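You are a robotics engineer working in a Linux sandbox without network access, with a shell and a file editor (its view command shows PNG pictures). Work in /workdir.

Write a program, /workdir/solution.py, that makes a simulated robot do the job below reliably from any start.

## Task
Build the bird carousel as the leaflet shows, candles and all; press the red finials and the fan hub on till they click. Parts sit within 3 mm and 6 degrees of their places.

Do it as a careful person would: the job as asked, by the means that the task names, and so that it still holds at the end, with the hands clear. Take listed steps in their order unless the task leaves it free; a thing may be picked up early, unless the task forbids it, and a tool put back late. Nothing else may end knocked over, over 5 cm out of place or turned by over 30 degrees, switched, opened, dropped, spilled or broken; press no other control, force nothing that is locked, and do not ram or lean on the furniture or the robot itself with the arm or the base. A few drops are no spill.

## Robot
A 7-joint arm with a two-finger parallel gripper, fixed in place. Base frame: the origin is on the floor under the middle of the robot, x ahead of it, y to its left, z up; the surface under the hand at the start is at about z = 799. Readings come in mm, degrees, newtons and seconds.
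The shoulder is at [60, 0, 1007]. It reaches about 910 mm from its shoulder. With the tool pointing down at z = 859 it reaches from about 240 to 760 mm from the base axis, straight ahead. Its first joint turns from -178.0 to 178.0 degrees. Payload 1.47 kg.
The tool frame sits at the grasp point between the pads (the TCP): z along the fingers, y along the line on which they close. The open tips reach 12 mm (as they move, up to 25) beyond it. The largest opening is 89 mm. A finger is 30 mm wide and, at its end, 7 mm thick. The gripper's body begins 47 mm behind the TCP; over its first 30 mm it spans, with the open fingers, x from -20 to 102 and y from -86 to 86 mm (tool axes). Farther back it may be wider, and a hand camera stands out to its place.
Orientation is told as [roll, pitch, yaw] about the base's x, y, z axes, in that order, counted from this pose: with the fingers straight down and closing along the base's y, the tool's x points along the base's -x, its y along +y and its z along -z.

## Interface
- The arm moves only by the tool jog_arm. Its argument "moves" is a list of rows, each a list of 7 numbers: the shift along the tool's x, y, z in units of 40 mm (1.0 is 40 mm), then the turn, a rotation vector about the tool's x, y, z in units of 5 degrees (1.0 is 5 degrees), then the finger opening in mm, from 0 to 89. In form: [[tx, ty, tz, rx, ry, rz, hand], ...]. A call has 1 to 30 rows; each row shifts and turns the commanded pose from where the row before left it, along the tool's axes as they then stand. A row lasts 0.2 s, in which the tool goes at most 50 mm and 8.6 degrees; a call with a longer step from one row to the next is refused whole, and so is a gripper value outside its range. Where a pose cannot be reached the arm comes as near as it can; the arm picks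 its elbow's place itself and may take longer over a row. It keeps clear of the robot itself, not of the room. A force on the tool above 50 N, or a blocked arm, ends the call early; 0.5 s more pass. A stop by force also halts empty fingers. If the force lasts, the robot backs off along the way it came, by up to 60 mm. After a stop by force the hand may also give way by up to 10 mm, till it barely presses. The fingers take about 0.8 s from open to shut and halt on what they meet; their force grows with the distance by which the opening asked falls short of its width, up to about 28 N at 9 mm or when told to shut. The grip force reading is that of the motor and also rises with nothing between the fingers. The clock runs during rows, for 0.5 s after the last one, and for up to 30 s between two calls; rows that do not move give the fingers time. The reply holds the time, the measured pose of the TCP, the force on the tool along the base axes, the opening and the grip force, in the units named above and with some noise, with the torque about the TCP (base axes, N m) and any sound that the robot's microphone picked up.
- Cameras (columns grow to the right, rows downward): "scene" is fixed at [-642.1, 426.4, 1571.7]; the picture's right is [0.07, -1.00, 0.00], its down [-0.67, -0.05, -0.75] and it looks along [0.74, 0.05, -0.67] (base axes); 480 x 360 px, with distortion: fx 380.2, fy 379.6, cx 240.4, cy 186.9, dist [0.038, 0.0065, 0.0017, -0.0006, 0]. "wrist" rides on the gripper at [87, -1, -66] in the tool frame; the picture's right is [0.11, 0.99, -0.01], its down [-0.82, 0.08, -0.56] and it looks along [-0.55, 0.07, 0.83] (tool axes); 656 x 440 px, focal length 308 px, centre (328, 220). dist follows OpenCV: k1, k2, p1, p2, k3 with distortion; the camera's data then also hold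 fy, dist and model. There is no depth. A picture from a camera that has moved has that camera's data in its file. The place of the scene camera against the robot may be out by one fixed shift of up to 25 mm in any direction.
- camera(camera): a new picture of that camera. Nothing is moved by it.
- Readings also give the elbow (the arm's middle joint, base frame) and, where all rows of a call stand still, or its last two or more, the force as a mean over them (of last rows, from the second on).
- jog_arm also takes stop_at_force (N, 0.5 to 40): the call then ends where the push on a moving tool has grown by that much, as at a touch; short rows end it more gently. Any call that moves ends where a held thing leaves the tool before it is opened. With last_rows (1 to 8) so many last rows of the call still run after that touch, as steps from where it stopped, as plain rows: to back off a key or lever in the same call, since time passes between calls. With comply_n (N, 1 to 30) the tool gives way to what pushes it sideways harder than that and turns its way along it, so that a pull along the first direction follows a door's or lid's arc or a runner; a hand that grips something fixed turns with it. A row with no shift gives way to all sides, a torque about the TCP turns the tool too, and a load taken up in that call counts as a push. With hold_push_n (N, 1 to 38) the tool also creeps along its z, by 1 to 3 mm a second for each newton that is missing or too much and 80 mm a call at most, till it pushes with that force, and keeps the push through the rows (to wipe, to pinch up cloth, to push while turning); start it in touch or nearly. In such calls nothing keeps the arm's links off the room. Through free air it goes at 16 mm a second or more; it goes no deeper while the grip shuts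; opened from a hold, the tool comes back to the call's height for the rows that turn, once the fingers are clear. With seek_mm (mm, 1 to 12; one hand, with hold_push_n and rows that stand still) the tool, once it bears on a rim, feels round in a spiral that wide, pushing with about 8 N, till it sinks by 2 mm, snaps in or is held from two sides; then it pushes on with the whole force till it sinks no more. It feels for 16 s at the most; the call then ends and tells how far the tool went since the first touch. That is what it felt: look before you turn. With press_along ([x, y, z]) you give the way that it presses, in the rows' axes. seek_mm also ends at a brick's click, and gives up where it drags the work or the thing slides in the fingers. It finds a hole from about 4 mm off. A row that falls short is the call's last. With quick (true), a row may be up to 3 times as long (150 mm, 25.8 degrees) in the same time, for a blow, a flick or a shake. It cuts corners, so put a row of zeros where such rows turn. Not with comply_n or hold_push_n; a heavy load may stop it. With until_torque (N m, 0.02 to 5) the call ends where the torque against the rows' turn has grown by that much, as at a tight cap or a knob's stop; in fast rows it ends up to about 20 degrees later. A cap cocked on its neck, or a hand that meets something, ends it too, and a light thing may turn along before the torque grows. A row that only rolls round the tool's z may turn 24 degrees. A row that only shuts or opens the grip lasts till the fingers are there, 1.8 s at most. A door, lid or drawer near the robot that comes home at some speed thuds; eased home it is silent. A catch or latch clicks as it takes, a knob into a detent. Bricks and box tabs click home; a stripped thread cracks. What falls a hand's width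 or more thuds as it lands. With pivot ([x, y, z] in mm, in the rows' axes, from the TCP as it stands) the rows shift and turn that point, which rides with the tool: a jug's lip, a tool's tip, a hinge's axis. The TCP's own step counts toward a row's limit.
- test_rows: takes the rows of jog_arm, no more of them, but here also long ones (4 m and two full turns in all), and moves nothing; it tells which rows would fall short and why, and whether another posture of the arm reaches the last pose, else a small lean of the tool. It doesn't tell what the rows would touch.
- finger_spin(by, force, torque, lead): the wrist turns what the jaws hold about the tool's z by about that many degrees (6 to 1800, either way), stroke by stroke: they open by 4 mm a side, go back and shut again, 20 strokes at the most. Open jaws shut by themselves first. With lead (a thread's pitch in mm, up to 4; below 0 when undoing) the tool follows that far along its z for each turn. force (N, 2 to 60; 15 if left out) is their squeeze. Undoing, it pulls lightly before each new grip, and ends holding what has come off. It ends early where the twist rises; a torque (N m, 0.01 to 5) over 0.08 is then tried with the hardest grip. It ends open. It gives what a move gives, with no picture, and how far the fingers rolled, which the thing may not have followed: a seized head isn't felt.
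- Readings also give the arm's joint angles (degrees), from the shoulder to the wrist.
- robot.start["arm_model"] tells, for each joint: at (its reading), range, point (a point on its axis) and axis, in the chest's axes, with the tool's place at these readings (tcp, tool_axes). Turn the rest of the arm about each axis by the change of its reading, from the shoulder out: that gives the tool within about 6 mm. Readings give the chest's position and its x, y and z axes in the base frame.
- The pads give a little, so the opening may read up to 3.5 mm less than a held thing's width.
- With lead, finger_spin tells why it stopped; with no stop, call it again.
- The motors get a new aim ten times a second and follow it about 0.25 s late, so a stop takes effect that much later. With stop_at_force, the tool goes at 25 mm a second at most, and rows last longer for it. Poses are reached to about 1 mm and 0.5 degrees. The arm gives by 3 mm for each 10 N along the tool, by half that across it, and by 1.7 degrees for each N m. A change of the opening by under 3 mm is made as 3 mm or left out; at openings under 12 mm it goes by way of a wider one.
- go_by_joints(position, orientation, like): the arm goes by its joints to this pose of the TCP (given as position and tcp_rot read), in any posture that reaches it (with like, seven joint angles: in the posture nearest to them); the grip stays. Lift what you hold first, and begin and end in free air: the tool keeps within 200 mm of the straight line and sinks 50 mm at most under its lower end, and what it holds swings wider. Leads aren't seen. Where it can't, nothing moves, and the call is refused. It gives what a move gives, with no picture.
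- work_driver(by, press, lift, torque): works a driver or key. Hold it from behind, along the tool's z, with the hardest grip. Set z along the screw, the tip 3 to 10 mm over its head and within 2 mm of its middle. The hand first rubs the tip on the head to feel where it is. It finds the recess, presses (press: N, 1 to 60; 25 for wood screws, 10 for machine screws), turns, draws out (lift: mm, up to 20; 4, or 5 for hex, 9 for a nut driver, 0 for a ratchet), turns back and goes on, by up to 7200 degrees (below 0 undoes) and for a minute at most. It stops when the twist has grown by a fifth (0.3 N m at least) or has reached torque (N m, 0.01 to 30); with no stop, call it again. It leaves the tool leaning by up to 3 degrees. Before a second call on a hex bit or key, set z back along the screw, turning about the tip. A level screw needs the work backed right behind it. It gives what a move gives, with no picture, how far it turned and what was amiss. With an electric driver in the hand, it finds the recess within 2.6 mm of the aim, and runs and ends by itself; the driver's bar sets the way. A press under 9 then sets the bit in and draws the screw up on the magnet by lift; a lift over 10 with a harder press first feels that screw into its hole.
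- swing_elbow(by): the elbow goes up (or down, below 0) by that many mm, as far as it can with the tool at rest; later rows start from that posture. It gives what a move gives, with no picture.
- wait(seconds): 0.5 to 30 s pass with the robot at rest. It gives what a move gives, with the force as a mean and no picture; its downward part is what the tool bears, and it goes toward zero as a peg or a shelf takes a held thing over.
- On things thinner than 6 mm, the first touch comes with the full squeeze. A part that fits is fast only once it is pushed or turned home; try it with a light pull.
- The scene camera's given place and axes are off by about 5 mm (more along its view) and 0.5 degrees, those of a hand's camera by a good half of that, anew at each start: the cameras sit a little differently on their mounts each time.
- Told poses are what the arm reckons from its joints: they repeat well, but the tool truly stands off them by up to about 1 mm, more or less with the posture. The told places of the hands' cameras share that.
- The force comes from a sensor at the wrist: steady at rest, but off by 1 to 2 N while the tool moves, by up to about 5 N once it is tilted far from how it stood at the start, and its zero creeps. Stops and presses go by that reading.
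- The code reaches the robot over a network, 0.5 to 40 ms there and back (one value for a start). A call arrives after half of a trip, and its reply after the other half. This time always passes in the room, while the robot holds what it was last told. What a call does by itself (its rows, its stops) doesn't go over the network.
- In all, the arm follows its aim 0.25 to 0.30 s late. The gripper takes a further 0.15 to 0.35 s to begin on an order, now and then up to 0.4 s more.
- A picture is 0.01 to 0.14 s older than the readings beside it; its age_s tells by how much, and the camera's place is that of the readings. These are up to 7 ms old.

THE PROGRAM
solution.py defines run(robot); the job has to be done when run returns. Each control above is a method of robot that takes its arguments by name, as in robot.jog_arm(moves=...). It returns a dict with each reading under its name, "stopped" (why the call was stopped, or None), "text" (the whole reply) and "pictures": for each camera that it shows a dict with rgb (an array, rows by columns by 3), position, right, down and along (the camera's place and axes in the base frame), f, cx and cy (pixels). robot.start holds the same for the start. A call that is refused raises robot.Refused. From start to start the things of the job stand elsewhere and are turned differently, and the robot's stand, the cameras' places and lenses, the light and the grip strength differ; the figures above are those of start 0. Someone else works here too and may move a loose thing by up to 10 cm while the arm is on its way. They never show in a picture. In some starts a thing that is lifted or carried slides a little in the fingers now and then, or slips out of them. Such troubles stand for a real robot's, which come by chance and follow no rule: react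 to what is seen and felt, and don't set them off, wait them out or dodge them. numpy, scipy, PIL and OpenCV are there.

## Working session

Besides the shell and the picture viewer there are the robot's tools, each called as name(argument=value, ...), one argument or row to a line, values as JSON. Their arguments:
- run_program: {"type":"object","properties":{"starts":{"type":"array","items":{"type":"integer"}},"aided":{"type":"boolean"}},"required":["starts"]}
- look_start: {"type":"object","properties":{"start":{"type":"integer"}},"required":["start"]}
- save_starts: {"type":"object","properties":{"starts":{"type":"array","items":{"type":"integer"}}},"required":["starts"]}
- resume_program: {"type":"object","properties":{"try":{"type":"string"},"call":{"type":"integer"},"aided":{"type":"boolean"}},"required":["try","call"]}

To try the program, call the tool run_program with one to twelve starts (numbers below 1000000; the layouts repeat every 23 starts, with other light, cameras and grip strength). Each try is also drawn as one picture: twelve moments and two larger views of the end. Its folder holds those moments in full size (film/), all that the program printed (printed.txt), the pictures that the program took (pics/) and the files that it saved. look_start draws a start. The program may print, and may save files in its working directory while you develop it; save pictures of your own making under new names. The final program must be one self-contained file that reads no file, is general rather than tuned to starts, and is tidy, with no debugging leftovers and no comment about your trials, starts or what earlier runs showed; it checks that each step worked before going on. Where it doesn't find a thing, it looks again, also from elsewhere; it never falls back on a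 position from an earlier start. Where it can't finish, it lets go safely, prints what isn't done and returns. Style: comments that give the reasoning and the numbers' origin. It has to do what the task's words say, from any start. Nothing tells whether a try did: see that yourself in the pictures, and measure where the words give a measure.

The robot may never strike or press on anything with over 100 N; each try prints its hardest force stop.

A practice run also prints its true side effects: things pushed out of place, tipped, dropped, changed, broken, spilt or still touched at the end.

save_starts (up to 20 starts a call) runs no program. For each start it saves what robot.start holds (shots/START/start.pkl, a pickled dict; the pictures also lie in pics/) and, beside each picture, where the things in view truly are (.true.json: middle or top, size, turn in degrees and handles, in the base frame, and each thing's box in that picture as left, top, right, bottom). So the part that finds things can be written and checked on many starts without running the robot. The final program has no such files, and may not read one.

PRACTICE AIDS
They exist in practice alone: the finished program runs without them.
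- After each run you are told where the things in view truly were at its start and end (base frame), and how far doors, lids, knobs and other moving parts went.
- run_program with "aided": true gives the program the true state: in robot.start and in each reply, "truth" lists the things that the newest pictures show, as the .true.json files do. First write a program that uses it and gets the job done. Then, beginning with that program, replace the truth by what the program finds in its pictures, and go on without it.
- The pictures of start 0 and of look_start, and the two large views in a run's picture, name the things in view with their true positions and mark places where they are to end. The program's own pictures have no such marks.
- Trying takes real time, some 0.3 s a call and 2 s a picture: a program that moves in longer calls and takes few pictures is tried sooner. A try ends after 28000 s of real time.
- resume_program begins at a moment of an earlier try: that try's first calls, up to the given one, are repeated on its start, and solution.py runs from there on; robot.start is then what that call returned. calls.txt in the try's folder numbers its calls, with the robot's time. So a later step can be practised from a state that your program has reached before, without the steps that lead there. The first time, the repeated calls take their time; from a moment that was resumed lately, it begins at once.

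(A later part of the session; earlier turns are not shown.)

```bash
cd /workdir && ls . src dev runs && cat src/a_geom.py
```

```text
.:
dev
pics
runs
shots
solution.py
src
start0
tmp

dev:
common.py
crops.py
kin0.py
lib0.py
m_base.py
m_parts.py
m_parts2.py
measure.py
mont.py

runs:
003_start9
004_start0
005_start0
006_start0
006_start1
006_start2
006_start3
007_start0
007_start2
008_start0
009_start10
009_start11
009_start12
009_start13
009_start14
009_start15
009_start4
009_start5
009_start6
009_start7
009_start8
009_start9
010_start16
010_start17
010_start18
010_start19
010_start20
010_start21
010_start22

src:
a_geom.py
b_kit.py
c_vision.py
import itertools

import cv2
import numpy as np
from scipy import ndimage
from scipy.spatial import ConvexHull, cKDTree
from scipy.spatial.transform import Rotation

X, Y, Z = np.eye(3)


# ---------------------------------------------------------------------------------------------
# Poses (4 x 4 matrices; millimetres and degrees)
# ---------------------------------------------------------------------------------------------

def norm(v):
    return np.linalg.norm(v, axis=-1)


def unit(v):
    v = np.asarray(v, float)
    return v / np.maximum(norm(v), 1e-12)[..., None]


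def pose(rotation=np.eye(3), position=(0, 0, 0)):
    T = np.eye(4)
    T[:3, :3], T[:3, 3] = rotation, position
    return T


def shift(v):
    return pose(position=v)


def spin(vector):
    """The pose that turns by a rotation vector in radians."""
    return pose(cv2.Rodrigues(np.array(vector, float))[0])


def turn(axis, degrees):
    return spin(unit(axis) * np.radians(degrees))


def about(point, T):
    """The motion T, made about `point` instead of the origin."""
    return shift(point) @ T @ shift(-np.asarray(point))


def inv(T):
    return pose(T[:3, :3].T, -T[:3, :3].T @ T[:3, 3])


def apply(T, points):
    return np.asarray(points) @ T[:3, :3].T + T[:3, 3]


def rotvec(T):
    return Rotation.from_matrix(T[:3, :3]).as_rotvec()


def angle(a, b):
    return np.degrees(np.arccos(np.clip(np.sum(unit(a) * unit(b), -1), -1, 1)))


def heading(degrees):
    return np.array([np.cos(np.radians(degrees)), np.sin(np.radians(degrees)), 0.0])


def bearing(v):
    return np.degrees(np.arctan2(v[1], v[0]))


def wrap(degrees, period=360):
    return (degrees + period / 2) % period - period / 2


def frame(z, x, position=(0, 0, 0)):
    """The pose with its z along `z` and its x as near to `x` as can be."""
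    z = unit(z)
    y = unit(np.cross(z, x))
    return pose(np.column_stack([np.cross(y, z), y, z]), position)


def swing(a, b):
    """The least turn that takes direction a to direction b."""
    return turn(np.cross(a, b), angle(a, b))


def apart(A, B):
    """Distance and angle between two poses."""
    return norm(A[:3, 3] - B[:3, 3]), np.degrees(norm(rotvec(inv(A) @ B)))


def between(A, B, t):
    T = A @ spin(rotvec(inv(A) @ B) * t)
    T[:3, 3] = A[:3, 3] + t * (B[:3, 3] - A[:3, 3])
    return T


# ---------------------------------------------------------------------------------------------
# Shapes
# ---------------------------------------------------------------------------------------------

def loft(rings):
    """Corners and triangles of the closed solid through rings that run anticlockwise."""
    rings = np.asarray(rings, float)
    count, n = rings.shape[:2]
    i, j = np.arange(n), (np.arange(n) + 1) % n
    last = (count - 1) * n
    faces = [np.c_[np.full(n, count * n), j, i], np.c_[np.full(n, count * n + 1), last + i, last + j]]
    for k in range(0, last, n):
        faces += [np.c_[k + i, k + j, k + n + j], np.c_[k + i, k + n + j, k + n + i]]
    return np.vstack([*rings, rings[0].mean(0), rings[-1].mean(0)]), np.vstack(faces)


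def lathe(profile, at=(0, 0, 0), sides=20):
    """A turned solid from its (radius, height) pairs, bottom first."""
    circle = np.array([heading(360 * k / sides) for k in range(sides)])
    circle /= 1 - (np.pi / sides) ** 2 / 3      # the polygon's mean radius is then the circle's
    return loft([circle * r + Z * z + at for r, z in profile])


def prism(outline, low, high, T=np.eye(4)):
    return loft([apply(T, [(x, y, z) for x, y in outline]) for z in (low, high)])


def block(low, high, T=np.eye(4)):
    (x0, y0, z0), (x1, y1, z1) = low, high
    return prism([(x0, y0), (x1, y0), (x1, y1), (x0, y1)], z0, z1, T)


class Shape:
    """A triangle mesh that can tell which of its edges a camera sees."""

    def __init__(self, solids, scale=1.0):
        starts = np.cumsum([0] + [len(corners) for corners, _ in solids])
        self.corners = np.vstack([corners for corners, _ in solids]) * scale
        self.faces = np.vstack([faces + k for (_, faces), k in zip(solids, starts)])
        a, b, c = self.corners[self.faces.T]
        cross = np.cross(b - a, c - a)
        self.normals, self.areas = unit(cross), norm(cross) / 2
        self.offsets = np.sum(self.normals * a, 1)
        # The solids are closed, so after sorting each edge comes twice in a row, once per face.
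        edges = np.sort(self.faces[:, [0, 1, 1, 2, 2, 0]].reshape(-1, 2), 1)
        order = np.lexsort(edges.T)
        self.edges, self.sides = edges[order[::2]], order.reshape(-1, 2) // 3
        self.sharp = angle(*self.normals[self.sides.T]) > 55
        self.low, self.high = self.corners.min(0), self.corners.max(0)
        self.middle = (self.low + self.high) / 2
        self.radius = norm(self.corners - self.middle).max()

    def skin(self, spacing):
        """Points spread evenly over the surface, and their normals."""
        total = np.cumsum(self.areas)
        face = np.searchsorted(total, np.arange(spacing ** 2 / 2, total[-1], spacing ** 2))
        weights = np.random.default_rng(0).dirichlet((1, 1, 1), len(face))
        return np.einsum('nk,nkj->nj', weights, self.corners[self.faces[face]]), self.normals[face]

    def hides(self, eye, points, slack=0.7):
        """Which points lie behind the shape as seen from `eye` (all in the shape's frame)."""
        hidden = np.zeros(len(points), bool)
        rays = unit(points - eye)
        near = np.flatnonzero(norm(np.cross(self.middle - eye, rays)) < self.radius)
        if len(near):
            height = self.normals @ eye - self.offsets
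            front = np.flatnonzero(height > 0)
            a, b, c = self.corners[self.faces[front].T] - eye
            r = rays[near]
            i, j = np.nonzero((r @ np.cross(a, b).T <= 0) & (r @ np.cross(b, c).T <= 0)
                              & (r @ np.cross(c, a).T <= 0))
            i, j = near[i], front[j]
            depth = height[j] / np.maximum(-np.sum(rays[i] * self.normals[j], 1), 1e-9)
            hidden[i[depth < norm(points[i] - eye) - slack]] = True
        return hidden

    def outline(self, eye, spacing, creases=True):
        """Points on the edges seen from `eye`: (edge, share along it, point, outward, on the rim)."""
        front = (self.normals @ eye > self.offsets)[self.sides]
        rim = front[:, 0] != front[:, 1]
        seen = np.flatnonzero(rim | (self.sharp & front[:, 0] & creases))
        a, b = self.corners[self.edges[seen].T]
        across = np.cross(b - a, unit(a - eye))
        length = norm(across)
        total = np.cumsum(length)
        marks = np.arange(spacing / 2, total[-1] if len(seen) else 0, spacing)
        k = np.searchsorted(total, marks)
        share = 1 - (total[k] - marks) / length[k]
        points = a[k] + share[:, None] * (b - a)[k]
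        outward = unit(across[k])
        outward[np.sum(outward * self.normals[self.sides[seen[k]]].sum(1), 1) < 0] *= -1
        # A hair outside the edge, so that its own faces do not count as hiding it.
        keep = ~self.hides(eye, points + 0.05 * outward)
        return seen[k][keep], share[keep], points[keep], outward[keep], rim[seen[k]][keep]
```

```bash
cd /workdir && cat src/b_kit.py && cat src/c_vision.py
```

```text
# ---------------------------------------------------------------------------------------------
# The kit. Sizes are those of a mid-sized kit, from outlines fitted to close-up pictures; a kit
# differs from them by one common factor, which is measured on the base. Each part's z points up
# in the finished carousel. Pegs have about 0.4 mm of play a side in their holes.
# ---------------------------------------------------------------------------------------------

PLATE_TOP, SOCKET_TOP = 18.0, 31.0              # above the base's underside
CUPS = [66 * heading(a) for a in (50, 130, 230, 310)]
SOCKETS = [64 * X, -64 * X]                     # the bridge's end holes are as far apart
DISC_TOP, PIN_TOP, COLLAR_TOP, SPINDLE_TOP = 24.0, 32.0, 139.0, 151.3   # above the turntable's foot
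PINS = [29 * Y, -29 * Y]
PILLAR_FOOT, PILLAR_SHOULDER, PILLAR_TOP = 12.0, 107.0, 127.0
BRIDGE_TOP, HUB_TOP, FINIAL_TOP, VANE_PEG = 11.0, 18.0, 25.0, 13.3
HUB_HOLE = 16.0                                 # radius at which the six square holes lie
RACK_TOP, BOARD_TOP = 17.0, 19.0                # the boards that hold the candles and the vanes
RACK_HOLES = {'candle': [(-3, -23), (45, -23), (93, -23), (95, 23)], 'pillar': [(-2, 24), (46, 24)]}


def ring(radius, at):
    """The rim of a hole in a flat face, as a disc without thickness."""
    return lathe([(radius, -0.01), (radius, 0.01)], at, 14)


def base_solids():
    def tube(outer, inner, at):
        return [lathe([(outer, PLATE_TOP), (outer, SOCKET_TOP)], at, 14), ring(inner, at + SOCKET_TOP * Z)]

    solids = [lathe([(83.7, 0), (85.7, 2.5), (85.7, 12.8), (81.7, PLATE_TOP)], sides=56)]
    solids += tube(7.5, 3.2, 0 * X)
    for at in SOCKETS:
        solids += tube(8.5, 4.2, at)
    for at in CUPS:
        solids += tube(8.8, 6.7, at) + [ring(13.4, at + (PLATE_TOP + 0.7) * Z)]
    return solids


def turntable_solids():
    shaft = [(7.8, DISC_TOP), (5.3, 31.6), (5.3, 58.5), (7.4, 66.8), (7.4, 81), (4, 88.3), (2.95, 88.3),
             (2.95, 136.2), (3.7, 136.2), (3.7, COLLAR_TOP), (2.95, COLLAR_TOP), (2.95, 150), (1.8, SPINDLE_TOP)]
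    return [lathe([(2.8, 0), (2.8, 15.8)], sides=10), lathe([(41.8, 15.8), (41.8, DISC_TOP)], sides=40),
            lathe(shaft, sides=12)] + [lathe([(1.9, DISC_TOP), (1.9, PIN_TOP)], at, 8) for at in PINS]


def bird_solids():
    # Elliptic sections from tail to beak: x, bottom, top, half width.
    sections = [(-20.9, 25.9, 28.2, 2.9), (-16, 21.9, 28.2, 4.2), (-10, 17.8, 28.2, 5.9), (-4, 14.9, 29.7, 7.8),
                (2, 14.1, 31.5, 8.4), (7, 16.1, 34.2, 7.2), (11, 20, 38.8, 5.8), (15, 31.3, 38.8, 3.6),
                (18, 33.7, 37.6, 2.5), (22.1, 34.5, 35.6, 0.6)]
    circle = [heading(a) for a in range(0, 360, 30)]
    body = [[(x, w * c, (low + high + (high - low) * s) / 2) for c, s, _ in circle] for x, low, high, w in sections]
    return [loft(body), lathe([(7.9, 0), (7.9, 13.9)], sides=16)]


def candle_solids():
    return [lathe([(5.4, 0), (6.4, 1), (6.4, 51.5), (2.4, 57.5)], sides=16)]


def pillar_solids():
    return [lathe([(2.8, 0), (3.8, 1), (3.8, PILLAR_FOOT), (7.9, PILLAR_FOOT), (7.9, 22.4), (6.7, 27), (7.9, 31.8),
                   (7.9, 87.5), (6.7, 92), (7.9, 96.8), (7.9, PILLAR_SHOULDER), (3.8, PILLAR_SHOULDER),
                   (3.8, 126), (2.8, PILLAR_TOP)], sides=14)]


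def bridge_solids():
    holes = [ring(4.5, at + z * Z) for at in (*SOCKETS, 0 * X) for z in (0, BRIDGE_TOP)]
    return [block((-79, -11, 0), (79, 11, BRIDGE_TOP))] + holes


def finial_solids():
    return [lathe([(9.4, 0), (9.35, 6), (9, 15.5), (6, 20), (0.4, FINIAL_TOP)]), ring(4.2, 0 * Z)]


def hub_solids():
    low, high = (HUB_HOLE - 3.2, -3.2, HUB_TOP - 0.01), (HUB_HOLE + 3.2, 3.2, HUB_TOP + 0.01)
    holes = [block(low, high, turn(Z, 60 * k)) for k in range(6)]
    return [lathe([(24, 0), (24, HUB_TOP)], sides=32), ring(3.3, 0 * Z)] + holes


def vane_solids():
    """The origin is where the peg leaves the stem; the blade lies along x, pitched by 30 degrees."""
    half = [(32.3, 7.1), (60, 18.1), (67.5, 20), (70.3, 19.2), (72, 16.9), (74.1, 13), (76.8, 7), (78, 2)]
    blade = prism([(x, -y) for x, y in half] + half[::-1], -1, 1, shift(6.2 * Z) @ turn(X, 30))
    return [block((-4.1, -4.85, 0), (35.8, 4.85, 12.3)), block((-2.8, -2.8, -VANE_PEG), (2.8, 2.8, 0)), blade]


SOLIDS = {'base': base_solids(), 'turntable': turntable_solids(), 'bird': bird_solids(),
          'candle': candle_solids(), 'pillar': pillar_solids(), 'bridge': bridge_solids(),
          'finial': finial_solids(), 'hub': hub_solids(), 'vane': vane_solids(),
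          'rack': [block((-112.5, -42, 0), (112.5, 42, RACK_TOP))],
          'board': [block((-100, -56, 0), (100, 56, BOARD_TOP))]}


class Body:
    """A rigid thing of known shape, and where it is believed to be."""

    def __init__(self, kind, shape, T):
        self.kind, self.shape, self.pose = kind, shape, T

    @property
    def middle(self):
        return apply(self.pose, self.shape.middle)

    def moved(self, T):
        return Body(self.kind, self.shape, T)

    def hides(self, eye, points):
        back = inv(self.pose)
        return self.shape.hides(apply(back, eye), apply(back, points))


# ---------------------------------------------------------------------------------------------
# The hand, in the tool frame. Sizes are from the robot's description and its own pictures.
# ---------------------------------------------------------------------------------------------

WIDE_OPEN = 89


def tip_reach(opening):
    """How far the fingertips stand beyond the TCP; they swing on an arc (felt against a table)."""
    return float(np.interp(opening, (0, 8, 15, 30, 50, 70, 89), (24.3, 25, 25.2, 24.8, 22.8, 18.7, 12.4)))


def finger_boxes(opening):
    """(low, high) corners of each finger's plate, the rib on its back, its knuckle and its links."""
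    g, tip = opening / 2, tip_reach(opening)
    one = [((-15, g, tip - 41), (15, g + 7.2, tip)), ((-8, g + 7, tip - 41), (8, g + 12, tip - 12)),
           ((-15, g + 1, tip - 60), (15, g + 24, tip - 38)), ((-19, 0, -80), (19, g + 42, tip - 56))]
    return one + [((x0, -y1, z0), (x1, -y0, z1)) for (x0, y0, z0), (x1, y1, z1) in one]


# The camera on its bracket, the gripper's housing, and the wrist behind it.
HAND_BOXES = [((0, -22, -100), (104, 22, -47)), ((-20, -50, -80), (20, 50, -47)),
              ((-42, -58, -150), (60, 58, -75)), ((-48, -48, -290), (48, 48, -150))]


# ---------------------------------------------------------------------------------------------
# Seeing: known shapes are laid over the edges in the hand camera's pictures
# ---------------------------------------------------------------------------------------------

def told_camera(picture):
    axes = np.column_stack([picture['right'], picture['down'], picture['along']])
    return pose(Rotation.from_matrix(axes).as_matrix(), picture['position'])


def nudge(x):
    """A small motion: three shifts and a rotation vector in degrees."""
    return shift(x[:3]) @ spin(np.radians(x[3:6]))


def sample(image, pixels, how=cv2.INTER_LINEAR):
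    return cv2.remap(image, pixels.astype(np.float32), None, how, borderMode=cv2.BORDER_REPLICATE)


class View:
    """A picture of the hand camera; `mount_error` takes the told camera pose to the true one."""

    def __init__(self, picture, tool, opening, mount_error=np.eye(4)):
        self.told, self.tool = told_camera(picture), tool
        self.focal = picture['f']
        self.centre = np.array([picture['cx'], picture['cy']]) - 0.5
        rgb = picture['rgb'].astype(np.float32) / 255
        self.size = np.array(rgb.shape[1::-1])
        self.lab = cv2.GaussianBlur(cv2.cvtColor(rgb, cv2.COLOR_RGB2Lab), (0, 0), 0.7)
        self.light = cv2.GaussianBlur(cv2.pow(rgb, 2.2), (0, 0), 0.6)
        self.fingers = Body('fingers', Shape([block(*box) for box in finger_boxes(opening)]), tool)
        self.ridges = None
        self.correct(mount_error)

    def correct(self, mount_error):
        self.pose = self.told @ mount_error
        self.eye, self.back = self.pose[:3, 3], inv(self.pose)
        covered = np.zeros(self.lab.shape[:2], np.uint8)
        corners = self.project(apply(self.tool, self.fingers.shape.corners))
        for box in np.split(corners, len(finger_boxes(0))):
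            cv2.fillConvexPoly(covered, cv2.convexHull(np.clip(box, -3000, 3000).astype(np.int32)), 1)
        # 1 where the picture shows the room, 0 on the fingers and (by replication) beyond its border.
        self.clear = 1 - cv2.dilate(covered, np.ones((15, 15)))
        self.clear[[0, -1]] = self.clear[:, [0, -1]] = 0

    def project(self, points):
        p = apply(self.back, points)
        return p[..., :2] / np.maximum(p[..., 2:], 1) * self.focal + self.centre

    def inside(self, pixels, margin=3):
        return np.all((pixels > margin) & (pixels < self.size - 1 - margin), -1)

    def cells(self, pixels):
        u, v = np.moveaxis(np.clip(pixels + 0.5, 0, self.size - 1).astype(int), -1, 0)
        return v, u

    def shows(self, points):
        return self.clear[self.cells(self.project(points))] > 0

    def grain(self, point):
        """Millimetres per pixel at a point."""
        return max(apply(self.back, point)[2], 50) / self.focal

    def contour(self, body, others=None, step=2.5, creases=True):
        """The body's visible edge points, a step of pixels apart: (points, outward, weights), body frame."""
        grain = self.grain(body.middle)
        _, _, points, outward, rim = body.shape.outline(apply(inv(body.pose), self.eye), step * grain, creases)
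        world = apply(body.pose, points)
        keep = self.inside(self.project(world))
        if others is not None:
            # Points right beside something in front are dropped too: its edge would pass for theirs.
            aside = 2.5 * grain * outward @ body.pose[:3, :3].T
            for other in (self.fingers, *others):
                k = np.flatnonzero(keep)
                probes = np.vstack([world[k], world[k] + aside[k]])
                keep[k] = ~other.hides(self.eye, probes).reshape(2, -1).any(0)
        return points[keep], outward[keep], np.where(rim[keep], 1.0, 0.4)

    def traces(self, T, points, outward):
        """Contour points at pose T: their places, their pixels and the contour's normals in the picture."""
        world = apply(T, points)
        return world, self.project(world), unit((outward @ (self.back @ T)[:3, :3].T)[:, :2])

    def slopes(self, world, pixels, normals):
        """Pixels that each point moves along its normal for a millimetre along each base axis."""
        depth = apply(self.back, world)[:, 2:]
        along = -np.sum(normals * (pixels - self.centre), 1)
        return np.c_[normals * self.focal, along] / np.maximum(depth, 1) @ self.back[:3, :3]

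    def edges_near(self, pixels, normals, reach):
        """Offset along each normal to the likeliest edge, and how clear that edge is (0 to 1)."""
        steps = np.arange(-int(2 * reach) - 2, int(2 * reach) + 2.1, 0.5)
        lines = pixels[:, None] + steps[:, None] * normals[:, None]
        sideways = normals[:, None, ::-1] * (-1, 1)

        def contrast(image):
            profile = sum(sample(image, lines + k * sideways, cv2.INTER_CUBIC) for k in (-1.2, 0, 1.2)) / 3
            return norm(profile[:, 2:] - profile[:, :-2])

        seen, steps, rows = contrast(self.lab), steps[1:-1], np.arange(len(pixels))
        peaks = seen[:, 1:-1] * (seen[:, 1:-1] >= np.maximum(seen[:, 2:], seen[:, :-2]))
        clarity = np.clip((peaks - 1) / 4, 0, 1)        # wood grain and noise stay near 1 Lab unit a pixel
        best = np.argmax(clarity * np.exp(-steps[1:-1] ** 2 / (2 * reach ** 2)), 1)
        clarity, best = clarity[rows, best], best + 1
        # A lens blurs light, not gamma-coded values: only in linear light is an edge where it truly is.
        linear = contrast(self.light)
        for _ in range(2):
            best = np.clip(best + np.argmax([linear[rows, best + k] for k in (-1, 0, 1)], 0) - 1, 1, len(steps) - 2)
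        a, b, c = (linear[rows, best + k] for k in (-1, 0, 1))
        return steps[best] + np.clip(0.25 * (a - c) / np.minimum(a - 2 * b + c, -1e-9), -0.5, 0.5), clarity

    def edge_near(self, pixels, normals):
        """How clearly an edge across each normal passes within about two pixels (0 to 1)."""
        if self.ridges is None:
            gx, gy = (cv2.Sobel(self.lab, -1, k, 1 - k, scale=1 / 8) for k in (1, 0))
            xx, xy, yy = (cv2.GaussianBlur(cv2.transform(g, np.ones((1, 3))), (0, 0), 0.7)
                          for g in (gx * gx, gx * gy, gy * gy))
            across = [np.sqrt(np.abs(c * c * xx + 2 * c * s * xy + s * s * yy))
                      for c, s, _ in (heading(22.5 * k).tolist() for k in range(8))]
            maps = [np.clip((across[k] - across[k - 4] - 0.7) * 80, 0, 255).astype(np.uint8) for k in range(8)]
            self.ridges = np.array([cv2.GaussianBlur(cv2.dilate(m, np.ones((3, 3))), (0, 0), 1) for m in maps])
        direction = np.round(bearing(normals.T) / 22.5).astype(int) % 8
        return self.ridges[(direction, *self.cells(pixels))] / 255


def sweep(body, views, offsets):
    """Share of the body's contour that lies on edges, for each of many small shifts of the body."""
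    hits, count = np.zeros(len(offsets)), np.zeros(len(offsets))
    for view in views:
        step = max(3.0, body.shape.radius / view.grain(body.middle) / 10)
        _, pixels, normals = view.traces(body.pose, *view.contour(body, None, step, False)[:2])
        pixels = pixels + (view.project(body.middle + offsets) - view.project(body.middle))[:, None]
        clear = view.clear[view.cells(pixels)]
        hits += np.sum(view.edge_near(pixels, normals) * clear, 1)
        count += clear.sum(1)
    return hits / (count + 5)


def lattice(radius, step, heights=(0,)):
    ticks = np.arange(-int(radius / step), int(radius / step) + 1) * step
    offsets = np.array(list(itertools.product(ticks, ticks, heights)), float)
    return offsets[norm(offsets[:, :2]) <= radius]


def fit(body, views, others, slack, axes=None, reaches=(5, 3, 2, 1.3, 1, 1), start=None):
    """Pull the body's contour onto the edges. Returns the pose and the share of contour that matched.

    `slack` tells how far the pose may be off (mm, degrees) along and about `axes`; by default these
    are the base's axes at the body's middle. The search narrows through `reaches` (pixels).
    """
    axes = shift(body.middle) if axes is None else axes
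    stiffness = 1 / np.maximum(np.array(slack, float), 1e-3) ** 2
    T, match = body.pose if start is None else start, 0.0
    for reach in reaches:
        moved = inv(axes) @ T @ inv(body.pose) @ axes
        pivot = (axes @ moved)[:3, 3]
        rows, gaps, weights, possible = [], [], [], 8.0
        for view in views:
            points, outward, weight = view.contour(body.moved(T), others)
            if len(points) < 4:
                continue
            world, pixels, normals = view.traces(T, points, outward)
            gap, clarity = view.edges_near(pixels, normals, reach)
            slope = view.slopes(world, pixels, normals)
            rows.append(np.c_[slope @ axes[:3, :3], np.radians(np.cross(world - pivot, slope)) @ axes[:3, :3]])
            gaps.append(gap)
            weights.append(weight * clarity)
            possible += weight.sum()
        if not rows:
            return T, 0.0
        J, gap, weight = np.vstack(rows), np.concatenate(gaps), np.concatenate(weights)
        so_far = np.r_[moved[:3, 3], np.degrees(rotvec(moved))]
        x = np.zeros(6)
        for _ in range(3):
            # Neighbouring points err alike, so each counts as if it were only good to `reach` pixels.
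            w = weight / (1 + (2 * (gap - J @ x) / reach) ** 2) / reach ** 2
            x = np.linalg.solve(J.T @ (J * w[:, None]) + np.diag(stiffness), J.T @ (w * gap) - stiffness * so_far)
        here = pose(axes[:3, :3], pivot)
        T = here @ nudge(x) @ inv(here) @ T
        match = np.sum(weight * np.exp(-(gap - J @ x) ** 2)) / possible
    return T, match


def calibrate(T, scale, views):
    """Fit the base's pose, the kit's scale and the camera's mounting error to views from all round it."""
    error = np.zeros(6)
    # The camera's told place is good to 3 mm and 0.3 degrees; the base lies flat.
    stiffness = 1 / np.array([20, 20, 20, 20, 0.1, 3, 3, 3, 0.3, 0.3, 0.3]) ** 2
    for reach in (8, 7, 6, 5, 4, 3, 3, 2, 2, 1.5, 1, 1, 1):
        base = Body('base', Shape(SOLIDS['base'], scale), T)
        rows, gaps, weights, possible = [], [], [], 0
        for view in views:
            view.correct(nudge(error))
            points, outward, weight = view.contour(base, [])
            world, pixels, normals = view.traces(T, points, outward)
            gap, clarity = view.edges_near(pixels, normals, reach)
            slope, arm, R = view.slopes(world, pixels, normals), world - T[:3, 3], view.pose[:3, :3]
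            rows.append(np.c_[slope, np.radians(np.cross(arm, slope)[:, 2]), np.sum(arm * slope, 1),
                              -slope @ R, -np.radians(np.cross(world - view.eye, slope)) @ R])
            gaps.append(gap)
            # The plate's rounded rim shows differently in each light; the sockets' rims are crisp.
            weights.append(weight * clarity * np.where((norm(points[:, :2]) > 80.5 * scale) & (reach < 3), 0.05, 1))
            possible += weight.sum()
        J, gap, weight = np.vstack(rows), np.concatenate(gaps), np.concatenate(weights)
        x = np.zeros(11)
        for _ in range(3):
            w = weight / (1 + (2 * (gap - J @ x) / reach) ** 2) / reach ** 2
            x = np.linalg.solve(J.T @ (J * w[:, None]) + np.diag(stiffness),
                                J.T @ (w * gap) - stiffness * np.r_[np.zeros(5), error])
        T, scale, error = shift(x[:3]) @ T @ turn(Z, x[3]), scale * (1 + x[4]), error + x[5:]
    return T, scale, nudge(error), np.sum(weight * np.exp(-(gap - J @ x) ** 2)) / possible
```

```bash
cd /workdir && cat dev/common.py dev/kin0.py dev/lib0.py dev/mont.py; cat solution.py | tail -60
```

```text
import os
os.environ.setdefault('OMP_NUM_THREADS','1'); os.environ.setdefault('OPENBLAS_NUM_THREADS','1')
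import sys,json,pickle,glob,time
for _f in sorted(glob.glob('/workdir/src/*.py')): exec(compile(open(_f).read(),_f,'exec'))
np.set_printoptions(suppress=True,precision=2,linewidth=160)
R0=np.diag([-1.,1,-1])
def toolpose(r): return pose(Rotation.from_euler('xyz',r['tcp_rot'],degrees=True).as_matrix()@R0,r['position'])
def grid(ims,cols,out):
    H=max(i.shape[0] for i in ims);W=max(i.shape[1] for i in ims)
    ims=[np.dstack([i]*3) if i.ndim==2 else i for i in ims]
    ims=[np.pad(np.clip(i,0,255).astype(np.uint8),((0,H-i.shape[0]),(0,W-i.shape[1]),(0,0))) for i in ims]
    while len(ims)%cols: ims.append(ims[0]*0)
    cv2.imwrite(out,np.vstack([np.hstack(ims[i:i+cols]) for i in range(0,len(ims),cols)]))
def bgr(lab): return np.clip(cv2.cvtColor(lab.astype(np.float32),cv2.COLOR_Lab2BGR)*255,0,255).astype(np.uint8)
def label(im,t,at=(3,14)):
    cv2.putText(im,t,at,0,0.45,(0,0,0),3); cv2.putText(im,t,at,0,0.45,(255,255,255),1); return im
def overlay(view,bodies,others=(),size=400,text='',pad=12):
    U=[view.project(apply(b.pose,view.contour(b,[o for o in others if o is not b])[0])) for b in bodies]
    uv=np.vstack(U)
    if len(uv)<2: uv=np.array([[0,0],[656,440.]])
    c=(uv.min(0)+uv.max(0))/2; h=np.ptp(uv,axis=0).max()/2+pad; k=size/2/h
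    M=-np.array([[k,0,size/2-k*c[0]],[0,k,size/2-k*c[1]]]); M[:,2]+=size
    im=cv2.warpAffine(bgr(view.lab),M,(size,size),flags=cv2.INTER_CUBIC)
    for i,u in enumerate(U):
        for p in u@M[:,:2].T+M[:,2]: cv2.circle(im,tuple(int(round(a*16)) for a in p),14,[(0,255,0),(255,255,0),(255,0,255),(0,255,255)][i%4],-1,cv2.LINE_AA,4)
    return label(im,text)
def start_truth(s):
    th={}
    for c in ('scene','wrist'):
        for t in json.load(open(f'/workdir/shots/{s%23}/pics/000_{c}.true.json'))['things']: th[(t['name'],tuple(t['centre']))]=t
    return list(th.values())
def axis_rot(a,t):
    K=np.array([[0,-a[2],a[1]],[a[2],0,-a[0]],[-a[1],a[0],0]])
    return np.eye(3)+np.sin(t)[:,None,None]*K+(1-np.cos(t))[:,None,None]*(K@K)
class Kin:
    def __init__(s,st):
        m=st['arm_model']; c=np.array(st['chest position'])
        s.at=np.array(m['at']); s.rng=np.array(m['range']); s.pt=np.array(m['point'])+c; s.ax=np.array([unit(a) for a in m['axis']])
        s.tcp=np.array(m['tcp'])+c; s.R=Rot.from_matrix(np.array(m['tool_axes']).T).as_matrix()
    def fk(s,q):
        q=np.atleast_2d(q); n=len(q); R=np.tile(np.eye(3),(n,1,1)); t=np.zeros((n,3)); P=[];A=[]
        for j in range(7):
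            p=R@s.pt[j]+t; P.append(p); A.append(R@s.ax[j])
            R=R@axis_rot(s.ax[j],np.radians(q[:,j]-s.at[j])); t=p-R@s.pt[j]
        return R@s.tcp+t,R@s.R,np.stack(P,1),np.stack(A,1)
    def ik(s,p,R):
        q=np.array([[np.degrees(np.arctan2(p[1],p[0]-60)),0,0,100,0,80,j7] for j7 in (-120,0,120)],float)
        for i in range(40):
            x,Q,P,A=s.fk(q)
            e=np.hstack([(p-x)/300,Rot.from_matrix(R@Q.transpose(0,2,1)).as_rotvec()])
            J=np.concatenate([np.cross(A,x[:,None]-P)/300,A],2).transpose(0,2,1); J[:,:,2]=0
            dq=(J.transpose(0,2,1)@np.linalg.solve(J@J.transpose(0,2,1)+1e-3*np.eye(6),e[...,None]))[...,0]
            dq*=np.minimum(1,0.4/np.abs(dq).max(1,keepdims=True).clip(1e-9))
            q=np.clip(q+np.degrees(dq),s.rng[:,0]+5,s.rng[:,1]-5)
        k=np.argmin(np.linalg.norm(e,axis=1)); return q[k],np.linalg.norm(e[k])
import numpy as np, cv2
from scipy.spatial.transform import Rotation as Rot
R0=np.diag([-1.,1,-1])
def unit(v):
    v=np.asarray(v,float); return v/np.linalg.norm(v)
def rpy2R(a): return Rot.from_euler('xyz',a,degrees=True).as_matrix()@R0
def R2rpy(R): return Rot.from_matrix(R@R0).as_euler('xyz',degrees=True)
def rot(ax,deg): return Rot.from_rotvec(unit(ax)*np.radians(deg)).as_matrix()
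def ray(p,u,v):
    d=np.array(p['right'])*(u-p['cx'])/p['f']+np.array(p['down'])*(v-p['cy'])/p.get('fy',p['f'])+np.array(p['along'])
    return unit(d)
def hit(p,u,v,z):
    d=ray(p,u,v); o=np.array(p['position']); return o+d*(z-o[2])/d[2]
class Arm:
    def __init__(s,robot):
        s.r=robot; s.take(robot.start); s.hand=89
        w=robot.start['pictures'].get('wrist') if robot.start.get('pictures') else None
        if w is None: w=robot.camera(camera='wrist')['pictures']['wrist']
        s.cR=s.R.T@np.column_stack([w['right'],w['down'],w['along']]); s.cp=s.R.T@(np.array(w['position'])-s.p)
    def take(s,d):
        s.d=d; s.p=np.array(d['position'],float); s.R=rpy2R(d['tcp_rot']); return d
    def rows(s,p,R,hand,step=45,turn=8):
        rv=Rot.from_matrix(s.R.T@R).as_rotvec(degrees=True)
        n=max(1,int(np.ceil(max(np.linalg.norm(p-s.p)/step,np.linalg.norm(rv)/turn))))
        out=[];Rc=s.R
        for i in range(n):
            out.append([*(Rc.T@(p-s.p)/n/40),*(rv/n/5),hand]); Rc=Rc@Rot.from_rotvec(rv/n,degrees=True).as_matrix()
        return [[float(x) for x in r] for r in out]
    def move(s,p=None,R=None,hand=None,step=45,turn=8,**kw):
        p=s.p if p is None else np.array(p,float); R=s.R if R is None else R
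        if hand is not None: s.hand=hand
        rows=s.rows(p,R,s.hand,step,turn)
        for i in range(0,len(rows),30):
            d=s.take(s.r.jog_arm(moves=rows[i:i+30],**kw))
            if d['stopped']: print('STOP',d['stopped']); break
        return d
    def campose(s,eye,at,down):
        z=unit(np.array(at,float)-eye); x=unit(np.cross(down,z)); y=np.cross(z,x)
        R=np.column_stack([x,y,z])@s.cR.T
        R=Rot.from_matrix(R).as_matrix()
        return np.array(eye)-R@s.cp,R
    def pic(s): 
        d=s.r.camera(camera='wrist'); return d['pictures']['wrist']
import sys,cv2,numpy as np,argparse
ap=argparse.ArgumentParser(); ap.add_argument('files',nargs='+'); ap.add_argument('-c',type=int,default=2); ap.add_argument('-s',type=float,default=1); ap.add_argument('-o',default='tmp/m.png'); ap.add_argument('-r',action='store_true'); ap.add_argument('--crop',default=None)
a=ap.parse_args()
ims=[]
for f in a.files:
    im=cv2.imread(f)
    if a.crop:
        x0,y0,x1,y1=map(int,a.crop.split(',')); im=im[y0:y1,x0:x1]
    if a.r: im=im[::-1,::-1]
    im=cv2.resize(np.ascontiguousarray(im),None,fx=a.s,fy=a.s,interpolation=cv2.INTER_CUBIC if a.s>1 else cv2.INTER_AREA)
    t=f.replace('runs/','').replace('/pics','').replace('.png','')
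    cv2.putText(im,t,(3,12),0,0.4,(0,0,0),3); cv2.putText(im,t,(3,12),0,0.4,(255,255,255),1)
    ims.append(im)
H=max(i.shape[0] for i in ims);W=max(i.shape[1] for i in ims)
ims=[np.pad(i,((0,H-i.shape[0]),(0,W-i.shape[1]),(0,0))) for i in ims]
while len(ims)%a.c: ims.append(ims[0]*0)
cv2.imwrite(a.o,np.vstack([np.hstack(ims[i:i+a.c]) for i in range(0,len(ims),a.c)]))
        out=[];Rc=s.R
        for i in range(n):
            out.append([*(Rc.T@(p-s.p)/n/40),*(rv/n/5),hand]); Rc=Rc@Rot.from_rotvec(rv/n,degrees=True).as_matrix()
        return [[float(x) for x in r] for r in out]
    def move(s,p=None,R=None,hand=None,step=45,turn=8,**kw):
        p=s.p if p is None else np.array(p,float); R=s.R if R is None else R
        if hand is not None: s.hand=hand
        rows=s.rows(p,R,s.hand,step,turn)
        for i in range(0,len(rows),30):
            d=s.take(s.r.jog_arm(moves=rows[i:i+30],**kw))
            if d['stopped']: print('STOP',d['stopped']); break
        return d
    def campose(s,eye,at,down):
        z=unit(np.array(at,float)-eye); x=unit(np.cross(down,z)); y=np.cross(z,x)
        R=np.column_stack([x,y,z])@s.cR.T
        R=Rot.from_matrix(R).as_matrix()
        return np.array(eye)-R@s.cp,R
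    def pic(s): 
        d=s.r.camera(camera='wrist'); return d['pictures']['wrist']
def axis_rot(a,t):
    K=np.array([[0,-a[2],a[1]],[a[2],0,-a[0]],[-a[1],a[0],0]])
    return np.eye(3)+np.sin(t)[:,None,None]*K+(1-np.cos(t))[:,None,None]*(K@K)
class Kin:
    def __init__(s,st):
        m=st['arm_model']; c=np.array(st['chest position'])
        s.at=np.array(m['at']); s.rng=np.array(m['range']); s.pt=np.array(m['point'])+c; s.ax=np.array([unit(a) for a in m['axis']])
        s.tcp=np.array(m['tcp'])+c; s.R=Rot.from_matrix(np.array(m['tool_axes']).T).as_matrix()
    def fk(s,q):
        q=np.atleast_2d(q); n=len(q); R=np.tile(np.eye(3),(n,1,1)); t=np.zeros((n,3)); P=[];A=[]
        for j in range(7):
            p=R@s.pt[j]+t; P.append(p); A.append(R@s.ax[j])
            R=R@axis_rot(s.ax[j],np.radians(q[:,j]-s.at[j])); t=p-R@s.pt[j]
        return R@s.tcp+t,R@s.R,np.stack(P,1),np.stack(A,1)
    def ik(s,p,R):
        q=np.array([[np.degrees(np.arctan2(p[1],p[0]-60)),0,0,100,0,80,j7] for j7 in (-120,0,120)],float)
        for i in range(40):
            x,Q,P,A=s.fk(q)
            e=np.hstack([(p-x)/300,Rot.from_matrix(R@Q.transpose(0,2,1)).as_rotvec()])
            J=np.concatenate([np.cross(A,x[:,None]-P)/300,A],2).transpose(0,2,1); J[:,:,2]=0
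            dq=(J.transpose(0,2,1)@np.linalg.solve(J@J.transpose(0,2,1)+1e-3*np.eye(6),e[...,None]))[...,0]
            dq*=np.minimum(1,0.4/np.abs(dq).max(1,keepdims=True).clip(1e-9))
            q=np.clip(q+np.degrees(dq),s.rng[:,0]+5,s.rng[:,1]-5)
        k=np.argmin(np.linalg.norm(e,axis=1)); return q[k],np.linalg.norm(e[k])
import pickle,time
def run(robot):
    a=Arm(robot); k=Kin(robot.start); log=[]
    a.move([*a.p[:2],1130])
    views=[(400,az) for az in (-5,20,45,70,95)]+[(600,az) for az in (85,66,47,28,9,-10)]
    for i,(r,az) in enumerate(views):
        h=np.array([np.cos(np.radians(az)),np.sin(np.radians(az)),0])
        eye=np.array([60,0,1200.])+h*r
        p,R=a.campose(eye,eye-[0,0,1],-h)
        if i==0:
            q,e=k.ik(p,R)
            try: a.take(robot.go_by_joints(position=p.tolist(),orientation=R2rpy(R).tolist(),like=q.tolist()))
            except robot.Refused as ex: print('refused',ex); return
        else: a.take(robot.jog_arm(moves=a.rows(p,R,89)+[[0,0,0,0,0,0,89]]))
        d=robot.camera(camera='wrist')
        log.append(dict(read={x:y for x,y in a.d.items() if x not in('pictures','truth')},pic=d['pictures']['wrist'],truth=d.get('truth')))
    pickle.dump(log,open('survey.pkl','wb'))
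```

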